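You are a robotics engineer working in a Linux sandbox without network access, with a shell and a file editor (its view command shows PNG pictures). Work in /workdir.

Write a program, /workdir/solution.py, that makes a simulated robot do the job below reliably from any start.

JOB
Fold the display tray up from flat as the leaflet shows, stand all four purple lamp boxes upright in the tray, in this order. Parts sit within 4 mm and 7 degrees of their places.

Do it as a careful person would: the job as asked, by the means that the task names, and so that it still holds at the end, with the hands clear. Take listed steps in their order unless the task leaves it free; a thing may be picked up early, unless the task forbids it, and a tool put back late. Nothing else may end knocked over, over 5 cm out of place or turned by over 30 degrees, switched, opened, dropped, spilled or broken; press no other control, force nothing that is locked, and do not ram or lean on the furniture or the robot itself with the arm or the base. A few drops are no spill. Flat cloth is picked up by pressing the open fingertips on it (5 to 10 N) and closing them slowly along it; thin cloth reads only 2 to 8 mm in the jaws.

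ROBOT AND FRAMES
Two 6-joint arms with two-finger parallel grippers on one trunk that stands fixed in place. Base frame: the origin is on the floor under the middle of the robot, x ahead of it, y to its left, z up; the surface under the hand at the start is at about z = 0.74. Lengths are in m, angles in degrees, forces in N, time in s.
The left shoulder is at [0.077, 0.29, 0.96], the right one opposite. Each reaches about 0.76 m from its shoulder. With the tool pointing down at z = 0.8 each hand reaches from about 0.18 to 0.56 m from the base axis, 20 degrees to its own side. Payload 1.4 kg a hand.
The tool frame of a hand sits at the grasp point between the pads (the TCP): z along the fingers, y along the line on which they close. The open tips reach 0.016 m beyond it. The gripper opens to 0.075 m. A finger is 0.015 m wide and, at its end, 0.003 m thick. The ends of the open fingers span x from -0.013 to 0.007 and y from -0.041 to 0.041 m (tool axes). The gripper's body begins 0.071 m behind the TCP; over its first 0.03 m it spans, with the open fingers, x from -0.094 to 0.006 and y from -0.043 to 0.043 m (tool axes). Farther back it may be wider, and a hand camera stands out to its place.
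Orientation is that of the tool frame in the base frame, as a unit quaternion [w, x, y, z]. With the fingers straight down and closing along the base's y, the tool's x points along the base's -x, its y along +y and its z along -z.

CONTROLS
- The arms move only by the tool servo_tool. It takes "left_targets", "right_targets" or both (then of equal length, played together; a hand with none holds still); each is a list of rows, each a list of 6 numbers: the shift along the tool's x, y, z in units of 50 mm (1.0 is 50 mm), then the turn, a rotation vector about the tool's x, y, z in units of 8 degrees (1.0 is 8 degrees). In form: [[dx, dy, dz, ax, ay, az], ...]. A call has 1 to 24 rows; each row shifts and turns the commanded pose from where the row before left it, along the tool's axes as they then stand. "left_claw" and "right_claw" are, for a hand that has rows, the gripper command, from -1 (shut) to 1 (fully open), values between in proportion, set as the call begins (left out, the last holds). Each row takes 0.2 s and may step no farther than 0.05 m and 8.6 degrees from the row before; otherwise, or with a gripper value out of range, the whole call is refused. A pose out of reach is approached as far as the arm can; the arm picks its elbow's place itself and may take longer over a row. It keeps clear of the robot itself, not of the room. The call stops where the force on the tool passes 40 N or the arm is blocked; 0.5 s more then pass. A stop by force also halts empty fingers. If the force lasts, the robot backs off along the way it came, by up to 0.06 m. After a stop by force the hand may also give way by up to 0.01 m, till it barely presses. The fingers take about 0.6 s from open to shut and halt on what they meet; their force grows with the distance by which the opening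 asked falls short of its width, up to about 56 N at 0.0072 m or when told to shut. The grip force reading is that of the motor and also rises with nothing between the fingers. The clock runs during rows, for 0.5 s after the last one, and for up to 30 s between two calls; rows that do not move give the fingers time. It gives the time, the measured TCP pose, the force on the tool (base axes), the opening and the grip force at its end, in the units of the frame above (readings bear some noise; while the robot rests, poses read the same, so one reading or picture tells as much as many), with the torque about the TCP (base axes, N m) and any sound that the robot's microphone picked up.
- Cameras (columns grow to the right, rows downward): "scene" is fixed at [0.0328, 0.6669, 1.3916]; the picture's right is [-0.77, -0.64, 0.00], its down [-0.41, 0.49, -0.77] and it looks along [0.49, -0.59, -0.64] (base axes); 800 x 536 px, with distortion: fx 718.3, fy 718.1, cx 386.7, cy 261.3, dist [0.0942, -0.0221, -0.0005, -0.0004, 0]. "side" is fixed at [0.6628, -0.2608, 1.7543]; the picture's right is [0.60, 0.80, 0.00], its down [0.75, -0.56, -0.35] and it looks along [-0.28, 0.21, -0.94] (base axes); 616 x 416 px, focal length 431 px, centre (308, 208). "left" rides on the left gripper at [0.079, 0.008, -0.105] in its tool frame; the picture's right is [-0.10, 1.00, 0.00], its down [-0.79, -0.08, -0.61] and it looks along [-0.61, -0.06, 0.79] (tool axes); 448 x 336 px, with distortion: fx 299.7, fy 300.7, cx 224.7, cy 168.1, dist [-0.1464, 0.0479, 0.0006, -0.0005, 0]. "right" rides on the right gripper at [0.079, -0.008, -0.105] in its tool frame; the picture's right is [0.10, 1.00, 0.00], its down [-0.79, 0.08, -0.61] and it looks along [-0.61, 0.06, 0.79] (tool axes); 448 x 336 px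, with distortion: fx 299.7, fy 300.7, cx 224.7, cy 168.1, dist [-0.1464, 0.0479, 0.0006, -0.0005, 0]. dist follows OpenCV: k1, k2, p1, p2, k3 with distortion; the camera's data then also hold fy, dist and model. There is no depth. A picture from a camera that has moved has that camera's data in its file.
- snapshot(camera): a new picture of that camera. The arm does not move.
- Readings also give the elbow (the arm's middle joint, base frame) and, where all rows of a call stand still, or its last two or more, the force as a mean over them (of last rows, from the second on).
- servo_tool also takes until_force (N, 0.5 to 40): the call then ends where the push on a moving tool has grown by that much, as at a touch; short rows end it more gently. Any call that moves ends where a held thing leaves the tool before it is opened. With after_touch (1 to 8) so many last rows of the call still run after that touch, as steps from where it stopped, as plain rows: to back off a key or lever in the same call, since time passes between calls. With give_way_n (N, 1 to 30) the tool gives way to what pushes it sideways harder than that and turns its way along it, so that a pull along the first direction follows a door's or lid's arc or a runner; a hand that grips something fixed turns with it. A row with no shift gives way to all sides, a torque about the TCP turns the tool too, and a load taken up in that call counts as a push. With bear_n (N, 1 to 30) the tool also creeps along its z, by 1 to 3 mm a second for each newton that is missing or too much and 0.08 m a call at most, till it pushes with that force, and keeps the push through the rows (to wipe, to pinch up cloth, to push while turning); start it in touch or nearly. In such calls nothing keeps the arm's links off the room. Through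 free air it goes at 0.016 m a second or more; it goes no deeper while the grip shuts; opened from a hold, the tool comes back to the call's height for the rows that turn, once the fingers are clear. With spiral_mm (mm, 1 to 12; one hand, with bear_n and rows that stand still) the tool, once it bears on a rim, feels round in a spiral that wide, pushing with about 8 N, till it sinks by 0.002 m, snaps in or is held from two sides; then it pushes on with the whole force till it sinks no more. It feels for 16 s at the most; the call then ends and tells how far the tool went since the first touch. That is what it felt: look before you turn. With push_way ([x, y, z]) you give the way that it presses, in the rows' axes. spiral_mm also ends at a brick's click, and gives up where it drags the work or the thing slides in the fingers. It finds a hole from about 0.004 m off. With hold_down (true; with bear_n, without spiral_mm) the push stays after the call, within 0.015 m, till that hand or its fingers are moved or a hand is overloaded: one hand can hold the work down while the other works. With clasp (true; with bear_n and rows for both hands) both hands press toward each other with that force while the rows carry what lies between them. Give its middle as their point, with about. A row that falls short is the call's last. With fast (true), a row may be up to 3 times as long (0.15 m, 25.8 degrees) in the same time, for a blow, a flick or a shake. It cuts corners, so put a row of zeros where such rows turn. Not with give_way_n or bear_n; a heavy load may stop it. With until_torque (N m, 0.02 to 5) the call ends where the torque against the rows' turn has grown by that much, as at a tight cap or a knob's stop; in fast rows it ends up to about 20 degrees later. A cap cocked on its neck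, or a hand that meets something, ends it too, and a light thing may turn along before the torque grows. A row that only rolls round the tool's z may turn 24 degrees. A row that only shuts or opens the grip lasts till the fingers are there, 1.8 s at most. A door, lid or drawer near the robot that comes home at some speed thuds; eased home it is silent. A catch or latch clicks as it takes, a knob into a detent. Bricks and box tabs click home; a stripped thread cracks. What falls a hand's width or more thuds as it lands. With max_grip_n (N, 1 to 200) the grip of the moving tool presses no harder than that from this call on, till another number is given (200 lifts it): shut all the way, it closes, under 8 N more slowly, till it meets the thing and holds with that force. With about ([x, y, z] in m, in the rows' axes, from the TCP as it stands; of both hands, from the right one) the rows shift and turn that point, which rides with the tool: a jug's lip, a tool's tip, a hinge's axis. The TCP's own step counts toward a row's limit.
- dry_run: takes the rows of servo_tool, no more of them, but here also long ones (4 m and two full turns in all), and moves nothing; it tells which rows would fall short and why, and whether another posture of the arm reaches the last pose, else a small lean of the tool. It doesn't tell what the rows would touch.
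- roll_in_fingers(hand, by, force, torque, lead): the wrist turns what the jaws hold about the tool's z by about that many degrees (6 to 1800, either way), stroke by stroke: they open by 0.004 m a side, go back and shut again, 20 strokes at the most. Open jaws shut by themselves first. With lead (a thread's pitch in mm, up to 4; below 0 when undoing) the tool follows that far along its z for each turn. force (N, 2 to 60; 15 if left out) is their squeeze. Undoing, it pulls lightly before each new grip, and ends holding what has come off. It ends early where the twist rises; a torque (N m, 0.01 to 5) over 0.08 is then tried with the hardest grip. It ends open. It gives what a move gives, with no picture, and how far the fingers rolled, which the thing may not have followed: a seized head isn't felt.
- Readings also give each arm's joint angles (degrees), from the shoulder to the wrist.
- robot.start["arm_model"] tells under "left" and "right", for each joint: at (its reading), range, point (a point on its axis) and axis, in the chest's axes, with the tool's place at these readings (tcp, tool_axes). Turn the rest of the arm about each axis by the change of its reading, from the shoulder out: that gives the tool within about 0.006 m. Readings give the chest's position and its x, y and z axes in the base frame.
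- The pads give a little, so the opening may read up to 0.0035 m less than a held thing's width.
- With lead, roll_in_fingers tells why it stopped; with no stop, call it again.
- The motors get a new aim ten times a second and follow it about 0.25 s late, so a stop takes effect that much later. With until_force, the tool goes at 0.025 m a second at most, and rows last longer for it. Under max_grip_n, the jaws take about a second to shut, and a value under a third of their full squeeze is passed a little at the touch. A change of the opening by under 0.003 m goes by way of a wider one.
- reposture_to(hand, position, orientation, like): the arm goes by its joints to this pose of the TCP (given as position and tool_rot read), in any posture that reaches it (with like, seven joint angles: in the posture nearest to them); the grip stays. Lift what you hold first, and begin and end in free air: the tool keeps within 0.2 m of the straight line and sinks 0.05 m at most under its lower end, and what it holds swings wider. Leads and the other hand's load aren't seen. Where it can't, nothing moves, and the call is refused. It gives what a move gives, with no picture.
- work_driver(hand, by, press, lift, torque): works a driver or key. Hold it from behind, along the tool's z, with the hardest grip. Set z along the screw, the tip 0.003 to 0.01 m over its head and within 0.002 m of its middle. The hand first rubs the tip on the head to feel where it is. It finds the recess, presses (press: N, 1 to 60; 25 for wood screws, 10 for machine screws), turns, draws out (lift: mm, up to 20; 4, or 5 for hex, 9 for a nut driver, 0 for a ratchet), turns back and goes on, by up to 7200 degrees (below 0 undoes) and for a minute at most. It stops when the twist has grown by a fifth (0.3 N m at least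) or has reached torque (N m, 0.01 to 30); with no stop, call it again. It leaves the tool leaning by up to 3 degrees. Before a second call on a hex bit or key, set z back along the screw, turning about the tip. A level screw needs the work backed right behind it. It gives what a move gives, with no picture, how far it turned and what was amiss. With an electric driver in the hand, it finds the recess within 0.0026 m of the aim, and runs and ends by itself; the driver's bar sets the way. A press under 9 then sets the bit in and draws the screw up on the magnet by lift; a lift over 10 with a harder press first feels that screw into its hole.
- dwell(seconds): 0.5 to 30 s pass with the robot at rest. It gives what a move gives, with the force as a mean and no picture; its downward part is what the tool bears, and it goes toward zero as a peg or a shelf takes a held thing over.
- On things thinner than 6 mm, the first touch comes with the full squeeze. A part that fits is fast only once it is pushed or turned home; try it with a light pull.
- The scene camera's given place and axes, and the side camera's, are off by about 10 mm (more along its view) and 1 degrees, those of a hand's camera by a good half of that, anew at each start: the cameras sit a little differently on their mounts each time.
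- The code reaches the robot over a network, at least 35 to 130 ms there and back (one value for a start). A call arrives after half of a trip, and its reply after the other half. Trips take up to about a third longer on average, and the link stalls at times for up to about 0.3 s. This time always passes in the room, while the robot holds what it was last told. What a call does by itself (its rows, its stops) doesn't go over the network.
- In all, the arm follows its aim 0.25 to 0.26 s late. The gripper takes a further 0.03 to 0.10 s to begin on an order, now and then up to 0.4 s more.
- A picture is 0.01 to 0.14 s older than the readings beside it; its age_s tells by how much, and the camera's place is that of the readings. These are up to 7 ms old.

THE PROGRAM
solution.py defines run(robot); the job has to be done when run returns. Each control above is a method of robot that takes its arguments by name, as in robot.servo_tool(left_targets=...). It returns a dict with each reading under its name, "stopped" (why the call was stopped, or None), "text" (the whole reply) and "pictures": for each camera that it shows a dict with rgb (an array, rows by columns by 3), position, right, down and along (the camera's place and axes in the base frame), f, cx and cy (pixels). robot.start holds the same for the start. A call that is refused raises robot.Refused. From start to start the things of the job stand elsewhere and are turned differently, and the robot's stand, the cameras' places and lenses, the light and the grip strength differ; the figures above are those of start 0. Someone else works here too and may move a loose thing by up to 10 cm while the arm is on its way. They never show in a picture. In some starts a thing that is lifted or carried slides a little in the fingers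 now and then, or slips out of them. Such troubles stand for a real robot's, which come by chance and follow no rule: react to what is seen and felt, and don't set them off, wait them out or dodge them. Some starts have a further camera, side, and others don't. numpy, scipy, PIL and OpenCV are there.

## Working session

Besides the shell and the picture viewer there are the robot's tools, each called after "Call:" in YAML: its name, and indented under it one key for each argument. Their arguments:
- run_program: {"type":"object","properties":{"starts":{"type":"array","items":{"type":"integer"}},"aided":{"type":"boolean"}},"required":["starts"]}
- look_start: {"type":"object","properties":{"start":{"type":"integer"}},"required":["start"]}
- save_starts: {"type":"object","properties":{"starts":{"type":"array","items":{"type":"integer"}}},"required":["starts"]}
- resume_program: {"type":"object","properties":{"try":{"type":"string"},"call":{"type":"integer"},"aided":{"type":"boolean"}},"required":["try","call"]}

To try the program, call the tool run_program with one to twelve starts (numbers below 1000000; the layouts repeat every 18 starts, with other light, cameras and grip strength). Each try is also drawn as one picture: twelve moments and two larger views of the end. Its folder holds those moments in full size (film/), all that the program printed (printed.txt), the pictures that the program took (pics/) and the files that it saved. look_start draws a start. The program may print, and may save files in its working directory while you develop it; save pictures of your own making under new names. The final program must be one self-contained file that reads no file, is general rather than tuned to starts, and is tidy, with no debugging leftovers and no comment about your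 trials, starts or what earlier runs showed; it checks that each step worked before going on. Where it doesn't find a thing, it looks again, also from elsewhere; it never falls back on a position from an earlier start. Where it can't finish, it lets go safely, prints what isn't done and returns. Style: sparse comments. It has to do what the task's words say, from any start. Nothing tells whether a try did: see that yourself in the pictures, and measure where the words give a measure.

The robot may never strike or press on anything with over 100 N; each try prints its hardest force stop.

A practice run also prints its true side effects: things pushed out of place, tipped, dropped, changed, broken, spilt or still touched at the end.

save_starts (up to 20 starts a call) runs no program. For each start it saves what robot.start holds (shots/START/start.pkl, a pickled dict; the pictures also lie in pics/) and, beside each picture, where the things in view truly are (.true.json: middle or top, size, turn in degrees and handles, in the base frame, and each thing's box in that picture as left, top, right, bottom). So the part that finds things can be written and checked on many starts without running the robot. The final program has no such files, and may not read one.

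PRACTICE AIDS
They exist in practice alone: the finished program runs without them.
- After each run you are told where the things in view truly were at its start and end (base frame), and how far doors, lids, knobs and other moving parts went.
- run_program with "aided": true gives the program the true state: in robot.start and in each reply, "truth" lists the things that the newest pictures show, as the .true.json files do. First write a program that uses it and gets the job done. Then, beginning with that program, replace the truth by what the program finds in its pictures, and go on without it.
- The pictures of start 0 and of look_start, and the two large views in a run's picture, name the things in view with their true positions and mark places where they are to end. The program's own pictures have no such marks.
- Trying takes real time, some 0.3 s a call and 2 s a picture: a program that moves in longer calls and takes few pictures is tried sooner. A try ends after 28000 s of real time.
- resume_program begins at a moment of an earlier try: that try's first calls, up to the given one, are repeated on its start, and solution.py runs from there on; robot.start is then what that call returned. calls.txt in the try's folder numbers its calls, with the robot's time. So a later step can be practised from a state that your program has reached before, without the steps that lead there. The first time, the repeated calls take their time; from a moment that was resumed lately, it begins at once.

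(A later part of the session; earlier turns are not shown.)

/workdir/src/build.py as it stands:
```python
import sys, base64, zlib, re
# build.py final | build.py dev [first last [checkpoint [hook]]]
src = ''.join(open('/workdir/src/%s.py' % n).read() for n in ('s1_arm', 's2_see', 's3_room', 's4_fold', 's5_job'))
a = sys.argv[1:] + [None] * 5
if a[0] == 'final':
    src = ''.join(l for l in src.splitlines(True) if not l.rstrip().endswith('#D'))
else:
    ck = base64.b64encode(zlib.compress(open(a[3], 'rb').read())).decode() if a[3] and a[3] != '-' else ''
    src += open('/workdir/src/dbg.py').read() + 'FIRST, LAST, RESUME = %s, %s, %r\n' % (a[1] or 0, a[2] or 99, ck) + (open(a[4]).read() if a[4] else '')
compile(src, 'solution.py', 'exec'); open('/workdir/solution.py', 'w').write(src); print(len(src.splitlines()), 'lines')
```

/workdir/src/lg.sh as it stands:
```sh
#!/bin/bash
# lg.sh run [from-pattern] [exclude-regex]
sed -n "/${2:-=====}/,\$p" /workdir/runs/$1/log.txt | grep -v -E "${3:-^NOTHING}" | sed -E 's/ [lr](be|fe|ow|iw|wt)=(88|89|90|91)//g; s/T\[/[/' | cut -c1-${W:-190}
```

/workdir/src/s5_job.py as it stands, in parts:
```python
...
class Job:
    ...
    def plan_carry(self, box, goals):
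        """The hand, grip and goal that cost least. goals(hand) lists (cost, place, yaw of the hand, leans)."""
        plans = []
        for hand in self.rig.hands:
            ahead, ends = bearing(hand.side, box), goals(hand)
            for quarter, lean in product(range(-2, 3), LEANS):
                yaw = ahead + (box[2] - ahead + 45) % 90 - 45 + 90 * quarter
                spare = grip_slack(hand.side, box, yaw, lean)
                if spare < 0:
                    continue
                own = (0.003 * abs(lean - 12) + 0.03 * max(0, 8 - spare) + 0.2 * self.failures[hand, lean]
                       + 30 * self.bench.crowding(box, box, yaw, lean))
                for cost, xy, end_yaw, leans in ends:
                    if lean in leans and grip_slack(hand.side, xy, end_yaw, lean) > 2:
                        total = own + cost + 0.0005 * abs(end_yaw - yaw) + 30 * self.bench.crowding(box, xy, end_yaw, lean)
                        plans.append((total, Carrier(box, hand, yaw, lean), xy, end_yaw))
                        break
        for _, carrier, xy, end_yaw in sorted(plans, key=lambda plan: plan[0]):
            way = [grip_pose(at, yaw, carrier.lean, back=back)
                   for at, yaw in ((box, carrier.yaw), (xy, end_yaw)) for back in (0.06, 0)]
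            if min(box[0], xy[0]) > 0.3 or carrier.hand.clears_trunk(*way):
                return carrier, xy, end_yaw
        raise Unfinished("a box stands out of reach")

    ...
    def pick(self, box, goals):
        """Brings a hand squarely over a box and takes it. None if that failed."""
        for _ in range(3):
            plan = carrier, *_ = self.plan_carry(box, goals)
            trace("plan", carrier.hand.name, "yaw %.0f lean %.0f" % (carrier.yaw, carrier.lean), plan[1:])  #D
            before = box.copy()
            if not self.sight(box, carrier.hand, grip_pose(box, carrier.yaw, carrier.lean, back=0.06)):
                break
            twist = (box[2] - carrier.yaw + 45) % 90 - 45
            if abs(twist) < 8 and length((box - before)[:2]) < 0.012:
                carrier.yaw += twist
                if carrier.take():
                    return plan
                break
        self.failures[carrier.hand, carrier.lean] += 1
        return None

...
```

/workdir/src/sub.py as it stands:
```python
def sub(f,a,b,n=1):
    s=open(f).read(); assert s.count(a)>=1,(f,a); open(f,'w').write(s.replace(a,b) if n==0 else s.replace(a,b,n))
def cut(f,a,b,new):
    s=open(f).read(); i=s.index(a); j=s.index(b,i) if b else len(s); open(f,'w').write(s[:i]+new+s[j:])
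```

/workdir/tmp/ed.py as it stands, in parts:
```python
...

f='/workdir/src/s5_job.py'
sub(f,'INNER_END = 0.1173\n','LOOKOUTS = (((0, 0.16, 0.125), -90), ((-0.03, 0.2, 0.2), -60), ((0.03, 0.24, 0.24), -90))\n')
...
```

```bash
cd /workdir/src; python3 - <<'E'
from sub import *
sub('s5_job.py','self.failures[hand, lean]','self.failures[hand.side, lean]')
sub('s5_job.py','self.failures[carrier.hand, carrier.lean]','self.failures[carrier.hand.side, carrier.lean]')
E
W=170 ./lg.sh 050_start8 | head -70; for s in 2 3 4 5 7; do echo start $s; grep -E "=====" ../runs/050_start$s/log.txt | cut -c1-50 | awk '{printf "%s %s %s; ", $1,$3,$5}'; echo; grep -c "light" ../runs/050_start$s/log.txt;  grep -E "STOP|REACH|REFUSED|MOVED" ../runs/050_start$s/log.txt | cut -c1-130; done
```

```text
0/0 ===== finding the blank and the boxes |  [0.517, 0.008, -36, 0] [0. 0. 0. 0. 0. 0. 0. 0. 0.] [0. 0. 0. 0. 0. 0. 0. 0. 0.]
17/18 mount left [-1.895  0.527 16.101 -0.556]
17/18 mount right [-4.469  1.232  6.229  0.425]
17/18 discover [(627, array([  0.532,   0.012, -36.   ])), (517, array([  0.532,   0.012, -36.   ])), (429, array([  0.556,   0.036, -36.   ])), (386, array([  0.472,   0
17/18 fit r sur 0 hits 222 sh 0.97  [0.514 0.006 -36.2] |  [0.517, 0.008, -36, 0]
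17/18 fit r sur 1 hits 152 sh 0.98  [0.508 0.007 -36.0] |  [0.517, 0.008, -36, 0]
17/18 fit r sur 2 hits 105 sh 0.97  [0.509 0.007 -36.1] |  [0.517, 0.008, -36, 0]
17/18 fit l sur 7 hits 118 sh 1.00  [0.518 -0.000 -37.4] |  [0.517, 0.008, -36, 0]
17/18 fit l sur 5 hits 199 sh 0.99  [0.524 -0.005 -38.2] |  [0.517, 0.008, -36, 0]
17/18 fit l sur 2 hits 213 sh 1.00  [0.525 -0.007 -38.2] |  [0.517, 0.008, -36, 0]
17/18 fit r sur 6 hits 57 sh 0.95  [0.522 -0.010 -38.4] |  [0.517, 0.008, -36, 0]
17/18 fit l sur 1 hits 84 sh 0.93  [0.522 -0.012 -38.6] |  [0.517, 0.008, -36, 0]
17/18 fit r sur 1 hits 69 sh 0.99  [0.523 -0.012 -38.3] |  [0.517, 0.008, -36, 0]
17/18 box score 0.38 [0.435 0.21 ]
17/18 box score 0.34 [ 0.455 -0.345]
17/18 box score 0.28 [ 0.59  -0.275]
17/18 box score 0.27 [0.66  0.375]
17/18 edge 0.30000000000000016 [ 0.46  0.   20.  ] [0.4 0.  0. ]
17/18 ===== clearing room to work |  [0.517, 0.008, -36, 0] [-1.5 -1.  -0.1 -4.6 -2.4  1.7 -0.1  0.3 -0.1] [-2.4  0.7 -0.4  2.6  0.3  0.   0.  -0.4  0. ]
20/36 face 0.92 [ 0.567 -0.277 16.5  ] err [ -9.6 -22.3] yaw -2 z 0.788 tilt 0
20/36 plan right yaw 16 lean 12 (array([ 0.58, -0.34]), np.float64(-4.3987053549954895))
22/38 face 0.43 [ 0.606 -0.237 30.   ] err [  2.5 -46.9] yaw 9 z 0.788 tilt 0
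24/40 face 0.32 [ 0.606 -0.237 21.   ] err [  2.7 -46.9] yaw 0 z 0.788 tilt 0
39/57 box score 0.39 [0.435 0.205]
39/57 box score 0.37 [ 0.455 -0.335]
39/57 box score 0.31 [ 0.62  -0.205]
39/57 box score 0.25 [0.645 0.37 ]
42/64 face 0.85 [ 0.597 -0.213 18.   ] err [ -6.3 -23.3] yaw -3 z 0.788 tilt 0
42/64 plan right yaw 18 lean 25 (array([ 0.58 , -0.355]), np.float64(-6.0376825214228464))
44/65 face 0.99 [ 0.594 -0.212 18.   ] err [ -8.6 -21.9] yaw -3 z 0.788 tilt 0
45/67 down [-0.8 -2.7  2.1]
47/69 took [250.432 105.403] [ 0.594 -0.213 18.   ] 0.0527 err [ -9.8 -22. ] yaw -3 z 0.789 tilt 1
50/74 reach -0.004 [ 0.577 -0.353 -6.038] [ 1.  -0.6 -4.3] err [-15.7 -21.9] yaw -3 z 0.789 tilt 1
53/77 parked 0.99 [ 0.579 -0.349 -6.038] err [-13.6 -19.2] yaw -3 z 0.788 tilt 0
55/79 face 0.99 [ 0.44  -0.344 33.   ] err [-13.  -15.3] yaw -3 z 0.788 tilt 0
55/79 plan right yaw -57 lean 0 (array([ 0.46 , -0.505]), np.float64(-27.135139622076835))
57/82 face 1.00 [ 0.44  -0.343 33.   ] err [-13.  -14.4] yaw -3 z 0.788 tilt 0
58/84 down [ 1.8 -0.3  2.2]
60/86 took [248.661 102.014] [ 0.44  -0.342 33.   ] 0.0525 err [-13.1 -13.4] yaw -3 z 0.789 tilt 0
63/91 reach -0.004 [  0.462  -0.506 -27.135] [-0.9  0.7 -4.9] err [-20.9 -17.9] yaw -2 z 0.789 tilt 0
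66/94 parked 1.00 [  0.464  -0.505 -27.135] err [-19.5 -17.2] yaw -2 z 0.788 tilt 0
69/100 face 0.98 [0.431 0.217 4.5  ] err [ 18.3 -15.6] yaw -2 z 0.788 tilt 0
69/100 plan left yaw 4 lean 12 (array([0.415, 0.5  ]), np.float64(29.396052854943374))
71/102 face 1.00 [0.432 0.219 4.5  ] err [ 19.  -14.2] yaw -2 z 0.788 tilt 0
72/104 down [-0.2 -2.5  3.7]
74/106 took [233.339 121.318] [0.433 0.218 4.5  ] 0.0525 err [ 20.  -15.3] yaw -2 z 0.789 tilt 0
77/113 reach -0.004 [ 0.413  0.499 29.396] [ 0.9  0.4 -4.7] err [ 29.8 -12.5] yaw -3 z 0.789 tilt 0
80/116 parked 1.00 [ 0.412  0.498 29.396] err [ 28.9 -13.2] yaw -3 z 0.788 tilt 0
83/122 fit r sur 7 hits 155 sh 0.93  [0.520 -0.013 -38.7] |  [0.517, 0.008, -36, 0]
86/129 fit l sur 12 hits 70 sh 0.95  [0.523 -0.018 -39.2] |  [0.517, 0.008, -36, 0]
86/129 ===== raising the front wall |  [0.517, 0.008, -36, 0] [-2.1 -0.1 -0.4 -4.5 -2.5  1.7 -0.1  0.1 -0.1] [-3.2  0.2 -0.2  2.9 -0.3 -0.1 -0.  -0.2  0.1]
start 2
0/0 finding blank; 17/18 clearing to; 66/105 raising front; 157/275 raising back; 215/383 turning the; 285/561 locking end; 364/677 squaring walls; 387/716 standing boxes; 505/884 end bw=91; 
6
148/242 fit l sur 22 hits 136 sh 0.89 MOVED fw=61 [0.411 0.002 19.1] | bw=59 T[0.419, 0.001, 20, 0]
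351/660   STOP stopped in row 3 (left hand): the held thing left the tool; the commanded pose is now the measured one
start 3
0/0 finding blank; 17/19 clearing to; 78/134 raising front; 146/270 raising back; 214/404 turning the; 284/585 locking end; 403/765 squaring walls; 426/805 standing boxes; 527/954 end bw=91; 
16
305/618   STOP stopped in row 4 (right hand): the held thing left the tool; the commanded pose is now the measured one
387/743   STOP stopped in row 4 (left hand): the held thing left the tool; the commanded pose is now the measured one
start 4
0/0 finding blank; 17/19 clearing to; 51/87 raising front; 107/200 raising back; 165/310 turning the; 235/489 locking end; 307/597 squaring walls; 330/635 standing boxes; 434/785 end bw=91; 
4
256/521   STOP stopped in row 4 (right hand): the held thing left the tool; the commanded pose is now the measured one
295/580   STOP stopped in row 4 (left hand): the held thing left the tool; the commanded pose is now the measured one
start 5
0/0 finding blank; 17/18 clearing to; 79/124 raising front; 123/222 raising back; 167/310 turning the; 237/486 locking end; 303/588 squaring walls; 326/627 standing boxes; 457/812 end bw=91; 
2
291/571   STOP stopped in row 4 (left hand): the held thing left the tool; the commanded pose is now the measured one
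start 7
0/0 finding blank; 17/18 clearing to; 64/104 raising front; 118/217 raising back; 176/327 turning the; 246/504 locking end; 318/614 squaring walls; 340/651 standing boxes; 442/794 end bw=91; 
4
```

```bash
cd /workdir/src; python3 build.py dev; cat > sm.sh <<'E'
#!/bin/bash
# sm.sh RUNNUMBER : one-glance summary
for d in $(ls -d /workdir/runs/$1_* | sort -V); do
 echo "## $(basename $d): $(grep '=====' $d/log.txt | awk '{split($1,a,"/"); printf "%s ", a[2]}') light $(grep -c ' light ' $d/log.txt) rock $(grep -c ' sq ' $d/log.txt) surveys $(grep 'box score' $d/log.txt | cut -d' ' -f1 | uniq | wc -l) takes $(grep -c ' took ' $d/log.txt) | $(tail -n 2 $d/printed.txt | cut -c1-150)"
 grep -E "STOP|REACH|REFUSED|thud" $d/log.txt | grep -v "held thing left" | cut -c1-140
done
E
chmod +x sm.sh; ./sm.sh 050
```

```text
1496 lines
## 050_start2: 0 18 105 275 383 561 677 716 884  light 6 rock 6 surveys 1 takes 8 | 
## 050_start3: 0 19 134 270 404 585 765 805 954  light 16 rock 4 surveys 1 takes 8 | 
## 050_start4: 0 19 87 200 310 489 597 635 785  light 4 rock 4 surveys 1 takes 6 | 
## 050_start5: 0 18 124 222 310 486 588 627 812  light 2 rock 2 surveys 2 takes 8 |     ~~~~~~~~~~~^^^^^^^^^^^^^^^^^^^^^^^^^^^^^^^^^^^^^^^^^^^^^^^^^^^^^^^^^^^^^^^^^^^^^^
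_pickle.PicklingError: Can't pickle <class '<run_path>.Hand'>: import of module '<run_path>' failed
## 050_start7: 0 18 104 217 327 504 614 651 794  light 4 rock 3 surveys 1 takes 7 | 
## 050_start8: 0 18 129  light 0 rock 0 surveys 2 takes 3 |     ~~~~~~~~~~~^^^^^^^^^^^^^^^^^^^^^^^^^^^^^^^^^^^^^^^^^^^^^^^^^^^^^^^^^^^^^^^^^^^^^^
_pickle.PicklingError: Can't pickle <class '<run_path>.Hand'>: import of module '<run_path>' failed
```

Call:
run_program:
  starts: [8,9,10,11,12,13,14,15,16,17]
  aided: true

```text
start 8: the program ran to its end; ended at 774 s after 423 calls; force stops 1, the hardest at 40 N; side effects: none; picture: runs/051_start8/film.png
truly, at the start (base frame, m): display tray middle [0.517, 0.008, 0.741], turned -126.0 degrees; purple lamp box middle [0.613, 0.399, 0.788], turned 17.0 degrees; purple lamp box middle [0.413, 0.233, 0.788], turned 7.0 degrees; purple lamp box middle [0.453, -0.329, 0.788], turned 126.0 degrees; purple lamp box middle [0.577, -0.255, 0.788], turned -71.0 degrees; display tray right inner wall middle [0.393, -0.163, 0.741], turned to -0.0 degrees (shut 90.0, open 0.0); display tray right wall top middle [0.41, -0.14, 0.741], turned to -0.0 degrees (shut 90.0, open 0.0); display tray right back ear middle [0.492, -0.149, 0.741], turned to 0.0 degrees (shut 90.0, open 0.0)
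truly, at the end (base frame, m): display tray middle [0.364, 0.01, 0.741], turned -84.0 degrees; purple lamp box middle [0.613, 0.399, 0.788], turned 17.0 degrees; purple lamp box middle [0.385, 0.512, 0.788], turned 32.0 degrees; purple lamp box middle [0.493, -0.487, 0.788], turned 155.0 degrees; purple lamp box middle [0.586, -0.315, 0.788], turned -92.0 degrees; display tray right wall top middle [0.381, -0.149, 0.786], turned to 38.4 degrees (shut 90.0, open 0.0); display tray left inner wall middle [0.341, 0.22, 0.744], turned to 1.1 degrees (shut 90.0, open 0.0); display tray right inner wall middle [0.378, -0.124, 0.798], turned to 71.4 degrees (shut 90.0, open 0.0); display tray left wall top middle [0.344, 0.191, 0.742], turned to 1.2 degrees (shut 90.0, open 0.0); display tray right outer wall middle [0.379, -0.132, 0.762], turned to 50.5 degrees (shut 90.0, open 0.0); display tray right front ear middle [0.347, -0.116, 0.769], turned to 86.2 degrees (shut 90.0, open 0.0); display tray left front ear middle [0.32, 0.131, 0.769], turned to 82.9 degrees (shut 90.0, open 0.0); display tray left outer wall middle [0.347, 0.162, 0.742], turned to 0.6 degrees (shut 90.0, open 0.0); display tray right back ear middle [0.409, -0.112, 0.77], turned to 78.7 degrees (shut 90.0, open 0.0); display tray left back ear middle [0.382, 0.139, 0.77], turned to 80.3 degrees (shut 90.0, open 0.0); display tray front wall middle [0.314, 0.005, 0.768], turned to 82.5 degrees (shut 90.0, open 0.0)
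truly, parts that move: display tray right inner wall turns from 90 (shut) to 0 (open) degrees: -0 at the start, -0 to 120.1 on the way, 71.4 at the end; display tray right wall top turns from 90 (shut) to 0 (open) degrees: -0 at the start, -0.1 to 69.6 on the way, 38.4 at the end; display tray right back ear turns from 90 (shut) to 0 (open) degrees: 0 at the start, -0.3 to 132.7 on the way, 78.7 at the end; display tray right front ear turns from 90 (shut) to 0 (open) degrees: 0 at the start, -5.1 to 144.7 on the way, 86.2 at the end; display tray right outer wall turns from 90 (shut) to 0 (open) degrees: 0 at the start, -0.2 to 90.5 on the way, 50.5 at the end; display tray front wall turns from 90 (shut) to 0 (open) degrees: -0 at the start, -0 to 138.5 on the way, 82.5 at the end; display tray left front ear turns from 90 (shut) to 0 (open) degrees: 0 at the start, -5.1 to 139.6 on the way, 82.9 at the end; display tray left outer wall turns from 90 (shut) to 0 (open) degrees: 0 at the start, -0.1 to 4.6 on the way, 0.6 at the end
Stopped while locking the end walls: a tab didn't click. Not done: locking the end walls, squaring the walls, standing the boxes in the tray.

start 9: the program ran to its end; ended at 874 s after 500 calls; force stops 1, the hardest at 40 N; side effects: none; picture: runs/051_start9/film.png
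truly, at the start (base frame, m): display tray middle [0.382, -0.144, 0.741], turned 111.0 degrees; purple lamp box middle [0.216, 0.127, 0.788], turned -43.0 degrees; purple lamp box middle [0.29, 0.246, 0.788], turned 160.0 degrees; purple lamp box middle [0.235, -0.186, 0.788], turned -140.0 degrees; purple lamp box middle [0.638, -0.346, 0.788], turned -47.0 degrees; display tray right inner wall middle [0.306, 0.053, 0.741], turned to -0.0 degrees (shut 90.0, open 0.0); display tray right wall top middle [0.316, 0.026, 0.741], turned to -0.0 degrees (shut 90.0, open 0.0); display tray back wall middle [0.313, -0.171, 0.741], turned to -0.0 degrees (shut 90.0, open 0.0); display tray right outer wall middle [0.327, -0.002, 0.741], turned to 0.0 degrees (shut 90.0, open 0.0); display tray left back ear middle [0.366, -0.303, 0.741], turned to 0.0 degrees (shut 90.0, open 0.0); display tray right back ear middle [0.264, -0.037, 0.741], turned to 0.0 degrees (shut 90.0, open 0.0); display tray right front ear middle [0.398, 0.014, 0.741], turned to 0.0 degrees (shut 90.0, open 0.0); display tray left outer wall middle [0.436, -0.287, 0.741], turned to 0.0 degrees (shut 90.0, open 0.0); display tray left wall top middle [0.447, -0.315, 0.741], turned to -0.0 degrees (shut 90.0, open 0.0); display tray front wall middle [0.45, -0.118, 0.741], turned to -0.0 degrees (shut 90.0, open 0.0); display tray left front ear middle [0.499, -0.252, 0.741], turned to 0.0 degrees (shut 90.0, open 0.0)
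truly, at the end (base frame, m): display tray middle [0.394, -0.017, 0.741], turned 91.0 degrees; purple lamp box middle [0.39, 0.071, 0.791], turned 1.0 degrees; purple lamp box middle [0.391, 0.015, 0.791], turned 179.0 degrees; purple lamp box middle [0.394, -0.049, 0.791], turned -89.0 degrees; purple lamp box middle [0.393, -0.105, 0.791], turned 2.0 degrees; display tray left wall top middle [0.397, -0.139, 0.795], turned to 89.5 degrees (shut 90.0, open 0.0); display tray left back ear middle [0.371, -0.14, 0.766], turned to 89.4 degrees (shut 90.0, open 0.0); display tray left outer wall middle [0.397, -0.143, 0.768], turned to 89.5 degrees (shut 90.0, open 0.0); display tray right wall top middle [0.391, 0.106, 0.795], turned to 89.8 degrees (shut 90.0, open 0.0); display tray left inner wall middle [0.397, -0.135, 0.769], turned to 89.7 degrees (shut 90.0, open 0.0); display tray right back ear middle [0.365, 0.105, 0.766], turned to 89.4 degrees (shut 90.0, open 0.0); display tray right outer wall middle [0.391, 0.109, 0.768], turned to 89.5 degrees (shut 90.0, open 0.0); display tray left front ear middle [0.423, -0.138, 0.766], turned to 89.4 degrees (shut 90.0, open 0.0); display tray right inner wall middle [0.391, 0.102, 0.769], turned to 89.4 degrees (shut 90.0, open 0.0); display tray right front ear middle [0.417, 0.107, 0.766], turned to 89.4 degrees (shut 90.0, open 0.0); display tray back wall middle [0.348, -0.018, 0.768], turned to 91.4 degrees (shut 90.0, open 0.0)
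truly, parts that move: display tray right inner wall turns from 90 (shut) to 0 (open) degrees: -0 at the start, -0.2 to 112.4 on the way, 89.4 at the end; display tray right wall top turns from 90 (shut) to 0 (open) degrees: -0 at the start, -0.2 to 89.8 on the way, 89.8 at the end; display tray back wall turns from 90 (shut) to 0 (open) degrees: -0 at the start, -0 to 138.5 on the way, 91.4 at the end; display tray right outer wall turns from 90 (shut) to 0 (open) degrees: 0 at the start, 0 to 90.5 on the way, 89.5 at the end; display tray left back ear turns from 90 (shut) to 0 (open) degrees: 0 at the start, -5.2 to 141.6 on the way, 89.4 at the end; display tray right back ear turns from 90 (shut) to 0 (open) degrees: 0 at the start, -5.2 to 144.3 on the way, 89.4 at the end; display tray right front ear turns from 90 (shut) to 0 (open) degrees: 0 at the start, -4.2 to 145.7 on the way, 89.4 at the end; display tray left outer wall turns from 90 (shut) to 0 (open) degrees: 0 at the start, 0 to 90.5 on the way, 89.5 at the end

start 10: the program ran to its end; ended at 1308 s after 983 calls; force stops 0; side effects: none; picture: runs/051_start10/film.png
truly, at the start (base frame, m): display tray middle [0.446, -0.045, 0.741], turned -79.0 degrees; purple lamp box middle [0.259, 0.069, 0.788], turned 120.0 degrees; purple lamp box middle [0.492, 0.241, 0.788], turned 106.0 degrees; purple lamp box middle [0.327, -0.347, 0.788], turned 111.0 degrees; purple lamp box middle [0.366, -0.457, 0.788], turned 82.0 degrees; display tray left front ear middle [0.348, 0.08, 0.741], turned to 0.0 degrees (shut 90.0, open 0.0); display tray right front ear middle [0.404, -0.199, 0.741], turned to 0.0 degrees (shut 90.0, open 0.0); display tray right inner wall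 middle [0.488, -0.253, 0.741], turned to -0.0 degrees (shut 90.0, open 0.0); display tray right wall top middle [0.482, -0.224, 0.741], turned to -0.0 degrees (shut 90.0, open 0.0); display tray right outer wall middle [0.476, -0.195, 0.741], turned to 0.0 degrees (shut 90.0, open 0.0); display tray left outer wall middle [0.416, 0.104, 0.741], turned to 0.0 degrees (shut 90.0, open 0.0); display tray front wall middle [0.374, -0.06, 0.741], turned to -0.0 degrees (shut 90.0, open 0.0); display tray left wall top middle [0.41, 0.133, 0.741], turned to -0.0 degrees (shut 90.0, open 0.0); display tray left inner wall middle [0.404, 0.162, 0.741], turned to -0.0 degrees (shut 90.0, open 0.0); display tray right back ear middle [0.544, -0.171, 0.741], turned to 0.0 degrees (shut 90.0, open 0.0); display tray left back ear middle [0.488, 0.108, 0.741], turned to 0.0 degrees (shut 90.0, open 0.0)
truly, at the end (base frame, m): display tray middle [0.38, -0.005, 0.741], turned -89.0 degrees; purple lamp box middle [0.397, 0.308, 0.788], turned 92.0 degrees; purple lamp box middle [0.565, 0.293, 0.788], turned 90.0 degrees; purple lamp box middle [0.24, -0.499, 0.788], turned 131.0 degrees; purple lamp box middle [0.35, -0.499, 0.788], turned 54.0 degrees; display tray right wall top middle [0.382, -0.128, 0.795], turned to 89.0 degrees (shut 90.0, open 0.0); display tray left wall top middle [0.378, 0.118, 0.794], turned to 90.8 degrees (shut 90.0, open 0.0); display tray right outer wall middle [0.382, -0.131, 0.768], turned to 89.5 degrees (shut 90.0, open 0.0); display tray left front ear middle [0.352, 0.117, 0.766], turned to 89.4 degrees (shut 90.0, open 0.0); display tray left outer wall middle [0.378, 0.121, 0.768], turned to 89.5 degrees (shut 90.0, open 0.0); display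 tray right back ear middle [0.408, -0.127, 0.766], turned to 89.4 degrees (shut 90.0, open 0.0); display tray left inner wall middle [0.378, 0.114, 0.769], turned to 88.4 degrees (shut 90.0, open 0.0); display tray left back ear middle [0.404, 0.118, 0.766], turned to 89.4 degrees (shut 90.0, open 0.0); display tray front wall middle [0.334, -0.006, 0.768], turned to 91.4 degrees (shut 90.0, open 0.0); display tray back wall middle [0.426, -0.004, 0.768], turned to 91.4 degrees (shut 90.0, open 0.0)
truly, parts that move: display tray left front ear turns from 90 (shut) to 0 (open) degrees: 0 at the start, -6.6 to 142.5 on the way, 89.4 at the end; display tray right front ear turns from 90 (shut) to 0 (open) degrees: 0 at the start, -6.6 to 145.3 on the way, 89.4 at the end; display tray right inner wall turns from 90 (shut) to 0 (open) degrees: -0 at the start, -0 to 111.3 on the way, 90.2 at the end; display tray right wall top turns from 90 (shut) to 0 (open) degrees: -0 at the start, -0 to 89 on the way, 89 at the end; display tray right outer wall turns from 90 (shut) to 0 (open) degrees: 0 at the start, 0 to 90.5 on the way, 89.5 at the end; display tray left outer wall turns from 90 (shut) to 0 (open) degrees: 0 at the start, 0 to 90.5 on the way, 89.5 at the end; display tray front wall turns from 90 (shut) to 0 (open) degrees: -0 at the start, -0 to 139.4 on the way, 91.4 at the end; display tray left wall top turns from 90 (shut) to 0 (open) degrees: -0 at the start, -0.1 to 90.8 on the way, 90.8 at the end
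Stopped while standing the boxes in the tray: only 0 of the four are in. Not done: standing the boxes in the tray.

start 11: the program ran to its end; ended at 825 s after 457 calls; force stops 0; side effects: none; picture: runs/051_start11/film.png
truly, at the start (base frame, m): display tray middle [0.45, 0.052, 0.741], turned -109.0 degrees; purple lamp box middle [0.465, 0.368, 0.788], turned -140.0 degrees; purple lamp box middle [0.633, 0.226, 0.788], turned -148.0 degrees; purple lamp box middle [0.264, -0.213, 0.788], turned -7.0 degrees; purple lamp box middle [0.319, -0.366, 0.788], turned 17.0 degrees; display tray right inner wall middle [0.38, -0.148, 0.741], turned to -0.0 degrees (shut 90.0, open 0.0); display tray right front ear middle [0.336, -0.059, 0.741], turned to 0.0 degrees (shut 90.0, open 0.0); display tray right wall top middle [0.39, -0.12, 0.741], turned to -0.0 degrees (shut 90.0, open 0.0); display tray front wall middle [0.381, 0.076, 0.741], turned to -0.0 degrees (shut 90.0, open 0.0); display tray right outer wall middle [0.4, -0.092, 0.741], turned to 0.0 degrees (shut 90.0, open 0.0); display tray left front ear middle [0.429, 0.21, 0.741], turned to 0.0 degrees (shut 90.0, open 0.0); display tray right back ear middle [0.471, -0.106, 0.741], turned to 0.0 degrees (shut 90.0, open 0.0); display tray left outer wall middle [0.5, 0.196, 0.741], turned to 0.0 degrees (shut 90.0, open 0.0); display tray left wall top middle [0.51, 0.224, 0.741], turned to -0.0 degrees (shut 90.0, open 0.0); display tray left inner wall middle [0.519, 0.252, 0.741], turned to -0.0 degrees (shut 90.0, open 0.0); display tray back wall middle [0.519, 0.028, 0.741], turned to -0.0 degrees (shut 90.0, open 0.0)
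truly, at the end (base frame, m): display tray middle [0.383, -0.022, 0.741], turned -90.0 degrees; purple lamp box middle [0.383, 0.008, 0.791], turned 180.0 degrees; purple lamp box middle [0.383, 0.067, 0.791], turned 89.0 degrees; purple lamp box middle [0.385, -0.111, 0.791], turned 90.0 degrees; purple lamp box middle [0.383, -0.056, 0.791], turned 90.0 degrees; display tray right wall top middle [0.383, -0.145, 0.795], turned to 89.5 degrees (shut 90.0, open 0.0); display tray right front ear middle [0.357, -0.144, 0.766], turned to 89.4 degrees (shut 90.0, open 0.0); display tray right outer wall middle [0.383, -0.148, 0.768], turned to 89.5 degrees (shut 90.0, open 0.0); display tray left wall top middle [0.382, 0.101, 0.795], turned to 88.8 degrees (shut 90.0, open 0.0); display tray right inner wall middle [0.383, -0.141, 0.769], turned to 89.7 degrees (shut 90.0, open 0.0); display tray left front ear middle [0.357, 0.101, 0.766], turned to 89.4 degrees (shut 90.0, open 0.0); display tray left outer wall middle [0.382, 0.104, 0.768], turned to 89.5 degrees (shut 90.0, open 0.0); display tray right back ear middle [0.409, -0.144, 0.766], turned to 89.4 degrees (shut 90.0, open 0.0); display tray left inner wall middle [0.382, 0.097, 0.769], turned to 90.4 degrees (shut 90.0, open 0.0); display tray left back ear middle [0.408, 0.101, 0.766], turned to 89.4 degrees (shut 90.0, open 0.0); display tray front wall middle [0.337, -0.022, 0.768], turned to 91.4 degrees (shut 90.0, open 0.0)
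truly, parts that move: display tray right inner wall turns from 90 (shut) to 0 (open) degrees: -0 at the start, -0 to 110.5 on the way, 89.7 at the end; display tray right front ear turns from 90 (shut) to 0 (open) degrees: 0 at the start, -6.6 to 142.9 on the way, 89.4 at the end; display tray right wall top turns from 90 (shut) to 0 (open) degrees: -0 at the start, -0.4 to 89.5 on the way, 89.5 at the end; display tray front wall turns from 90 (shut) to 0 (open) degrees: -0 at the start, -0 to 139.4 on the way, 91.4 at the end; display tray right outer wall turns from 90 (shut) to 0 (open) degrees: 0 at the start, 0 to 90.5 on the way, 89.5 at the end; display tray left front ear turns from 90 (shut) to 0 (open) degrees: 0 at the start, -6.6 to 151.1 on the way, 89.4 at the end; display tray right back ear turns from 90 (shut) to 0 (open) degrees: 0 at the start, -1.4 to 141.7 on the way, 89.4 at the end; display tray left outer wall turns from 90 (shut) to 0 (open) degrees: 0 at the start, 0 to 90.5 on the way, 89.5 at the end

start 12: the program ran to its end; ended at 873 s after 478 calls; force stops 0; side effects: none; picture: runs/051_start12/film.png
truly, at the start (base frame, m): display tray middle [0.434, -0.17, 0.741], turned -110.0 degrees; purple lamp box middle [0.433, 0.214, 0.788], turned 74.0 degrees; purple lamp box middle [0.613, 0.187, 0.788], turned -77.0 degrees; purple lamp box middle [0.265, -0.244, 0.788], turned -109.0 degrees; purple lamp box middle [0.598, -0.22, 0.788], turned 24.0 degrees; display tray right front ear middle [0.317, -0.279, 0.741], turned to 0.0 degrees (shut 90.0, open 0.0); display tray front wall middle [0.365, -0.145, 0.741], turned to -0.0 degrees (shut 90.0, open 0.0); display tray right outer wall middle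 [0.381, -0.313, 0.741], turned to 0.0 degrees (shut 90.0, open 0.0); display tray right wall top middle [0.37, -0.341, 0.741], turned to -0.0 degrees (shut 90.0, open 0.0); display tray left front ear middle [0.416, -0.012, 0.741], turned to 0.0 degrees (shut 90.0, open 0.0); display tray right inner wall middle [0.36, -0.369, 0.741], turned to -0.0 degrees (shut 90.0, open 0.0); display tray right back ear middle [0.451, -0.329, 0.741], turned to 0.0 degrees (shut 90.0, open 0.0); display tray back wall middle [0.502, -0.196, 0.741], turned to -0.0 degrees (shut 90.0, open 0.0); display tray left inner wall middle [0.507, 0.028, 0.741], turned to -0.0 degrees (shut 90.0, open 0.0); display tray left wall top middle [0.497, 0.001, 0.741], turned to -0.0 degrees (shut 90.0, open 0.0); display tray left outer wall middle [0.487, -0.027, 0.741], turned to 0.0 degrees (shut 90.0, open 0.0)
truly, at the end (base frame, m): display tray middle [0.351, 0.0, 0.741], turned -91.0 degrees; purple lamp box middle [0.351, 0.034, 0.791], turned -2.0 degrees; purple lamp box middle [0.353, 0.089, 0.791], turned 179.0 degrees; purple lamp box middle [0.35, -0.032, 0.791], turned -91.0 degrees; purple lamp box middle [0.347, -0.09, 0.791], turned -1.0 degrees; display tray right wall top middle [0.349, -0.123, 0.795], turned to 89.6 degrees (shut 90.0, open 0.0); display tray left wall top middle [0.354, 0.122, 0.795], turned to 90.4 degrees (shut 90.0, open 0.0); display tray right front ear middle [0.323, -0.122, 0.766], turned to 89.4 degrees (shut 90.0, open 0.0); display tray right outer wall middle [0.349, -0.126, 0.768], turned to 89.5 degrees (shut 90.0, open 0.0); display tray right inner wall middle [0.349, -0.119, 0.769], turned to 89.6 degrees (shut 90.0, open 0.0); display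 tray left front ear middle [0.328, 0.123, 0.766], turned to 89.4 degrees (shut 90.0, open 0.0); display tray left outer wall middle [0.354, 0.126, 0.768], turned to 89.5 degrees (shut 90.0, open 0.0); display tray right back ear middle [0.375, -0.124, 0.766], turned to 89.4 degrees (shut 90.0, open 0.0); display tray left inner wall middle [0.354, 0.119, 0.769], turned to 88.8 degrees (shut 90.0, open 0.0); display tray left back ear middle [0.38, 0.122, 0.766], turned to 89.4 degrees (shut 90.0, open 0.0); display tray front wall middle [0.305, 0.001, 0.768], turned to 91.4 degrees (shut 90.0, open 0.0)
truly, parts that move: display tray right front ear turns from 90 (shut) to 0 (open) degrees: 0 at the start, -5.9 to 140.2 on the way, 89.4 at the end; display tray front wall turns from 90 (shut) to 0 (open) degrees: -0 at the start, -0 to 139 on the way, 91.4 at the end; display tray right outer wall turns from 90 (shut) to 0 (open) degrees: 0 at the start, 0 to 90.5 on the way, 89.5 at the end; display tray right wall top turns from 90 (shut) to 0 (open) degrees: -0 at the start, -0.1 to 89.7 on the way, 89.6 at the end; display tray left front ear turns from 90 (shut) to 0 (open) degrees: 0 at the start, -5.9 to 141 on the way, 89.4 at the end; display tray right inner wall turns from 90 (shut) to 0 (open) degrees: -0 at the start, -0.1 to 111.8 on the way, 89.6 at the end; display tray right back ear turns from 90 (shut) to 0 (open) degrees: 0 at the start, -0.8 to 138.3 on the way, 89.4 at the end; display tray back wall turns from 90 (shut) to 0 (open) degrees: -0 at the start, -0 to 134.8 on the way, 91.4 at the end

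start 13: the program ran to its end; ended at 988 s after 562 calls; force stops 1, the hardest at 40 N; side effects: none; picture: runs/051_start13/film.png
truly, at the start (base frame, m): display tray middle [0.457, -0.028, 0.741], turned -87.0 degrees; purple lamp box middle [0.603, 0.226, 0.788], turned 28.0 degrees; purple lamp box middle [0.534, 0.383, 0.788], turned -4.0 degrees; purple lamp box middle [0.338, -0.356, 0.788], turned 146.0 degrees; purple lamp box middle [0.614, -0.165, 0.788], turned -142.0 degrees; display tray right front ear middle [0.392, -0.174, 0.741], turned to 0.0 degrees (shut 90.0, open 0.0); display tray left front ear middle [0.378, 0.11, 0.741], turned to 0.0 degrees (shut 90.0, open 0.0); display tray left inner wall middle [0.446, 0.183, 0.741], turned to -0.0 degrees (shut 90.0, open 0.0); display tray right outer wall middle [0.464, -0.181, 0.741], turned to 0.0 degrees (shut 90.0, open 0.0); display tray left wall top middle [0.448, 0.154, 0.741], turned to -0.0 degrees (shut 90.0, open 0.0); display tray right wall top middle [0.465, -0.21, 0.741], turned to -0.0 degrees (shut 90.0, open 0.0); display tray left outer wall middle [0.449, 0.124, 0.741], turned to 0.0 degrees (shut 90.0, open 0.0); display tray right inner wall middle [0.467, -0.239, 0.741], turned to -0.0 degrees (shut 90.0, open 0.0); display tray front wall middle [0.383, -0.032, 0.741], turned to -0.0 degrees (shut 90.0, open 0.0); display tray right back ear middle [0.535, -0.167, 0.741], turned to 0.0 degrees (shut 90.0, open 0.0); display tray left back ear middle [0.521, 0.117, 0.741], turned to 0.0 degrees (shut 90.0, open 0.0)
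truly, at the end (base frame, m): display tray middle [0.383, -0.01, 0.741], turned -87.0 degrees; purple lamp box middle [0.377, 0.078, 0.791], turned -88.0 degrees; purple lamp box middle [0.381, 0.021, 0.791], turned -87.0 degrees; purple lamp box middle [0.381, -0.045, 0.791], turned -176.0 degrees; purple lamp box middle [0.387, -0.1, 0.791], turned -177.0 degrees; display tray right wall top middle [0.388, -0.133, 0.795], turned to 89.2 degrees (shut 90.0, open 0.0); display tray left wall top middle [0.378, 0.112, 0.795], turned to 88.9 degrees (shut 90.0, open 0.0); display tray right front ear middle [0.362, -0.134, 0.766], turned to 89.4 degrees (shut 90.0, open 0.0); display tray left front ear middle [0.352, 0.111, 0.766], turned to 89.4 degrees (shut 90.0, open 0.0); display tray right outer wall middle [0.389, -0.136, 0.768], turned to 89.5 degrees (shut 90.0, open 0.0); display tray left outer wall middle [0.377, 0.115, 0.768], turned to 89.5 degrees (shut 90.0, open 0.0); display tray right inner wall middle [0.388, -0.129, 0.769], turned to 90.0 degrees (shut 90.0, open 0.0); display tray left inner wall middle [0.378, 0.108, 0.769], turned to 90.3 degrees (shut 90.0, open 0.0); display tray left back ear middle [0.403, 0.113, 0.766], turned to 89.4 degrees (shut 90.0, open 0.0); display tray right back ear middle [0.414, -0.132, 0.766], turned to 89.4 degrees (shut 90.0, open 0.0); display tray front wall middle [0.337, -0.012, 0.768], turned to 91.4 degrees (shut 90.0, open 0.0)
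truly, parts that move: display tray right front ear turns from 90 (shut) to 0 (open) degrees: 0 at the start, -6.7 to 143.3 on the way, 89.4 at the end; display tray left front ear turns from 90 (shut) to 0 (open) degrees: 0 at the start, -6.7 to 144.5 on the way, 89.4 at the end; display tray left inner wall turns from 90 (shut) to 0 (open) degrees: -0 at the start, -0 to 113.5 on the way, 90.3 at the end; display tray right outer wall turns from 90 (shut) to 0 (open) degrees: 0 at the start, 0 to 90.5 on the way, 89.5 at the end; display tray left wall top turns from 90 (shut) to 0 (open) degrees: -0 at the start, -0.1 to 88.9 on the way, 88.9 at the end; display tray right wall top turns from 90 (shut) to 0 (open) degrees: -0 at the start, -0 to 89.4 on the way, 89.2 at the end; display tray left outer wall turns from 90 (shut) to 0 (open) degrees: 0 at the start, 0 to 90.5 on the way, 89.5 at the end; display tray right inner wall turns from 90 (shut) to 0 (open) degrees: -0 at the start, -0 to 113 on the way, 90 at the end

start 14: the program ran to its end; ended at 849 s after 490 calls; force stops 1, the hardest at 40 N; side effects: none; picture: runs/051_start14/film.png
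truly, at the start (base frame, m): display tray middle [0.448, 0.009, 0.741], turned -82.0 degrees; purple lamp box middle [0.368, 0.335, 0.788], turned -58.0 degrees; purple lamp box middle [0.492, 0.457, 0.788], turned -49.0 degrees; purple lamp box middle [0.254, -0.219, 0.788], turned -87.0 degrees; purple lamp box middle [0.563, -0.341, 0.788], turned 0.0 degrees; display tray left front ear middle [0.357, 0.14, 0.741], turned to 0.0 degrees (shut 90.0, open 0.0); display tray left wall top middle [0.422, 0.189, 0.741], turned to -0.0 degrees (shut 90.0, open 0.0); display tray left inner wall middle [0.418, 0.218, 0.741], turned to -0.0 degrees (shut 90.0, open 0.0); display tray left outer wall middle [0.426, 0.16, 0.741], turned to 0.0 degrees (shut 90.0, open 0.0); display tray right front ear middle [0.398, -0.142, 0.741], turned to 0.0 degrees (shut 90.0, open 0.0); display tray front wall middle [0.376, -0.002, 0.741], turned to -0.0 degrees (shut 90.0, open 0.0); display tray left back ear middle [0.498, 0.16, 0.741], turned to 0.0 degrees (shut 90.0, open 0.0); display tray right outer wall middle [0.47, -0.142, 0.741], turned to 0.0 degrees (shut 90.0, open 0.0); display tray right wall top middle [0.474, -0.172, 0.741], turned to -0.0 degrees (shut 90.0, open 0.0); display tray right inner wall middle [0.478, -0.2, 0.741], turned to -0.0 degrees (shut 90.0, open 0.0); display tray right back ear middle [0.539, -0.122, 0.741], turned to 0.0 degrees (shut 90.0, open 0.0)
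truly, at the end (base frame, m): display tray middle [0.37, -0.01, 0.741], turned -91.0 degrees; purple lamp box middle [0.371, 0.08, 0.791], turned -91.0 degrees; purple lamp box middle [0.371, 0.021, 0.791], turned -91.0 degrees; purple lamp box middle [0.368, -0.045, 0.791], turned 0.0 degrees; purple lamp box middle [0.37, -0.099, 0.791], turned 90.0 degrees; display tray right wall top middle [0.369, -0.133, 0.795], turned to 89.1 degrees (shut 90.0, open 0.0); display tray right outer wall middle [0.369, -0.136, 0.768], turned to 89.5 degrees (shut 90.0, open 0.0); display tray left wall top middle [0.372, 0.113, 0.795], turned to 89.2 degrees (shut 90.0, open 0.0); display tray right inner wall middle [0.369, -0.129, 0.769], turned to 90.1 degrees (shut 90.0, open 0.0); display tray left front ear middle [0.346, 0.113, 0.766], turned to 89.4 degrees (shut 90.0, open 0.0); display tray right back ear middle [0.395, -0.133, 0.766], turned to 89.4 degrees (shut 90.0, open 0.0); display tray left outer wall middle [0.372, 0.116, 0.768], turned to 89.5 degrees (shut 90.0, open 0.0); display tray left inner wall middle [0.372, 0.109, 0.769], turned to 90.0 degrees (shut 90.0, open 0.0); display tray left back ear middle [0.398, 0.112, 0.766], turned to 89.4 degrees (shut 90.0, open 0.0); display tray front wall middle [0.325, -0.009, 0.768], turned to 91.4 degrees (shut 90.0, open 0.0); display tray back wall middle [0.416, -0.01, 0.768], turned to 91.4 degrees (shut 90.0, open 0.0)
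truly, parts that move: display tray left front ear turns from 90 (shut) to 0 (open) degrees: 0 at the start, -5.2 to 144 on the way, 89.4 at the end; display tray left wall top turns from 90 (shut) to 0 (open) degrees: -0 at the start, -0 to 89.5 on the way, 89.2 at the end; display tray left inner wall turns from 90 (shut) to 0 (open) degrees: -0 at the start, -0.2 to 112.7 on the way, 90 at the end; display tray left outer wall turns from 90 (shut) to 0 (open) degrees: 0 at the start, -0.1 to 90.5 on the way, 89.5 at the end; display tray right front ear turns from 90 (shut) to 0 (open) degrees: 0 at the start, -5.2 to 147.3 on the way, 89.4 at the end; display tray front wall turns from 90 (shut) to 0 (open) degrees: -0 at the start, -0 to 138.5 on the way, 91.4 at the end; display tray left back ear turns from 90 (shut) to 0 (open) degrees: 0 at the start, -1.7 to 140.1 on the way, 89.4 at the end; display tray right outer wall turns from 90 (shut) to 0 (open) degrees: 0 at the start, 0 to 90.5 on the way, 89.5 at the end

start 15: the program ran to its end; ended at 629 s after 335 calls; force stops 1, the hardest at 40 N; side effects: none; picture: runs/051_start15/film.png
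truly, at the start (base frame, m): display tray middle [0.363, -0.128, 0.741], turned -84.0 degrees; purple lamp box middle [0.495, 0.204, 0.788], turned 86.0 degrees; purple lamp box middle [0.42, 0.282, 0.788], turned 172.0 degrees; purple lamp box middle [0.61, -0.486, 0.788], turned -166.0 degrees; purple lamp box middle [0.282, -0.524, 0.788], turned 2.0 degrees; display tray right inner wall middle [0.384, -0.339, 0.741], turned to -0.0 degrees (shut 90.0, open 0.0); display tray right front ear middle [0.306, -0.277, 0.741], turned to 0.0 degrees (shut 90.0, open 0.0); display tray right wall top middle [0.381, -0.31, 0.741], turned to -0.0 degrees (shut 90.0, open 0.0); display tray left inner wall middle [0.342, 0.082, 0.741], turned to -0.0 degrees (shut 90.0, open 0.0); display tray right outer wall middle [0.378, -0.28, 0.741], turned to 0.0 degrees (shut 90.0, open 0.0); display tray left wall top middle [0.345, 0.053, 0.741], turned to -0.0 degrees (shut 90.0, open 0.0); display tray right back ear middle [0.448, -0.263, 0.741], turned to 0.0 degrees (shut 90.0, open 0.0); display tray left outer wall middle [0.348, 0.024, 0.741], turned to 0.0 degrees (shut 90.0, open 0.0); display tray left front ear middle [0.278, 0.007, 0.741], turned to 0.0 degrees (shut 90.0, open 0.0); display tray left back ear middle [0.42, 0.02, 0.741], turned to 0.0 degrees (shut 90.0, open 0.0)
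truly, at the end (base frame, m): display tray middle [0.348, -0.006, 0.741], turned -85.0 degrees; purple lamp box middle [0.56, 0.244, 0.788], turned 83.0 degrees; purple lamp box middle [0.549, 0.347, 0.788], turned -175.0 degrees; purple lamp box middle [0.61, -0.486, 0.788], turned -166.0 degrees; purple lamp box middle [0.282, -0.524, 0.788], turned 2.0 degrees; display tray left inner wall middle [0.328, 0.205, 0.743], turned to 0.9 degrees (shut 90.0, open 0.0); display tray right wall top middle [0.363, -0.165, 0.786], turned to 38.2 degrees (shut 90.0, open 0.0); display tray right inner wall middle [0.361, -0.141, 0.798], turned to 71.1 degrees (shut 90.0, open 0.0); display tray left wall top middle [0.331, 0.176, 0.742], turned to 1.1 degrees (shut 90.0, open 0.0); display tray right front ear middle [0.33, -0.134, 0.769], turned to 80.8 degrees (shut 90.0, open 0.0); display tray right outer wall middle [0.362, -0.148, 0.762], turned to 49.9 degrees (shut 90.0, open 0.0); display tray left outer wall middle [0.334, 0.146, 0.742], turned to 0.6 degrees (shut 90.0, open 0.0); display tray left front ear middle [0.307, 0.115, 0.769], turned to 85.9 degrees (shut 90.0, open 0.0); display tray left back ear middle [0.368, 0.122, 0.77], turned to 81.9 degrees (shut 90.0, open 0.0); display tray right back ear middle [0.392, -0.128, 0.77], turned to 79.3 degrees (shut 90.0, open 0.0); display tray front wall middle [0.299, -0.011, 0.768], turned to 82.9 degrees (shut 90.0, open 0.0)
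truly, parts that move: display tray right inner wall turns from 90 (shut) to 0 (open) degrees: -0 at the start, -0 to 120.1 on the way, 71.1 at the end; display tray right front ear turns from 90 (shut) to 0 (open) degrees: 0 at the start, -5.9 to 135.9 on the way, 80.8 at the end; display tray right wall top turns from 90 (shut) to 0 (open) degrees: -0 at the start, -0 to 71.7 on the way, 38.2 at the end; display tray left inner wall turns from 90 (shut) to 0 (open) degrees: -0 at the start, -0.1 to 0.9 on the way, 0.9 at the end; display tray right outer wall turns from 90 (shut) to 0 (open) degrees: 0 at the start, -0.1 to 90.5 on the way, 49.9 at the end; display tray left wall top turns from 90 (shut) to 0 (open) degrees: -0 at the start, -0.2 to 1.5 on the way, 1.1 at the end; display tray right back ear turns from 90 (shut) to 0 (open) degrees: 0 at the start, -0.7 to 133.6 on the way, 79.3 at the end; display tray left outer wall turns from 90 (shut) to 0 (open) degrees: 0 at the start, 0 to 4.6 on the way, 0.6 at the end
Stopped while locking the end walls: a tab didn't click. Not done: locking the end walls, squaring the walls, standing the boxes in the tray.

start 16: the program ran to its end; ended at 333 s after 187 calls; force stops 2, the hardest at 40 N; side effects: none; picture: runs/051_start16/film.png
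truly, at the start (base frame, m): display tray middle [0.356, 0.003, 0.741], turned -100.0 degrees; purple lamp box middle [0.556, 0.165, 0.788], turned 80.0 degrees; purple lamp box middle [0.503, 0.361, 0.788], turned -171.0 degrees; purple lamp box middle [0.546, -0.193, 0.788], turned -86.0 degrees; purple lamp box middle [0.536, -0.336, 0.788], turned -127.0 degrees; display tray right outer wall middle [0.33, -0.148, 0.741], turned to 0.0 degrees (shut 90.0, open 0.0); display tray left wall top middle [0.387, 0.183, 0.741], turned to -0.0 degrees (shut 90.0, open 0.0); display tray right wall top middle [0.325, -0.177, 0.741], turned to -0.0 degrees (shut 90.0, open 0.0); display tray left outer wall middle [0.382, 0.153, 0.741], turned to 0.0 degrees (shut 90.0, open 0.0); display tray right back ear middle [0.402, -0.15, 0.741], turned to 0.0 degrees (shut 90.0, open 0.0); display tray left inner wall middle [0.392, 0.211, 0.741], turned to -0.0 degrees (shut 90.0, open 0.0); display tray left front ear middle [0.309, 0.155, 0.741], turned to 0.0 degrees (shut 90.0, open 0.0); display tray right inner wall middle [0.32, -0.206, 0.741], turned to -0.0 degrees (shut 90.0, open 0.0); display tray right front ear middle [0.262, -0.126, 0.741], turned to 0.0 degrees (shut 90.0, open 0.0); display tray left back ear middle [0.45, 0.131, 0.741], turned to 0.0 degrees (shut 90.0, open 0.0); display tray back wall middle [0.428, -0.01, 0.741], turned to -0.0 degrees (shut 90.0, open 0.0)
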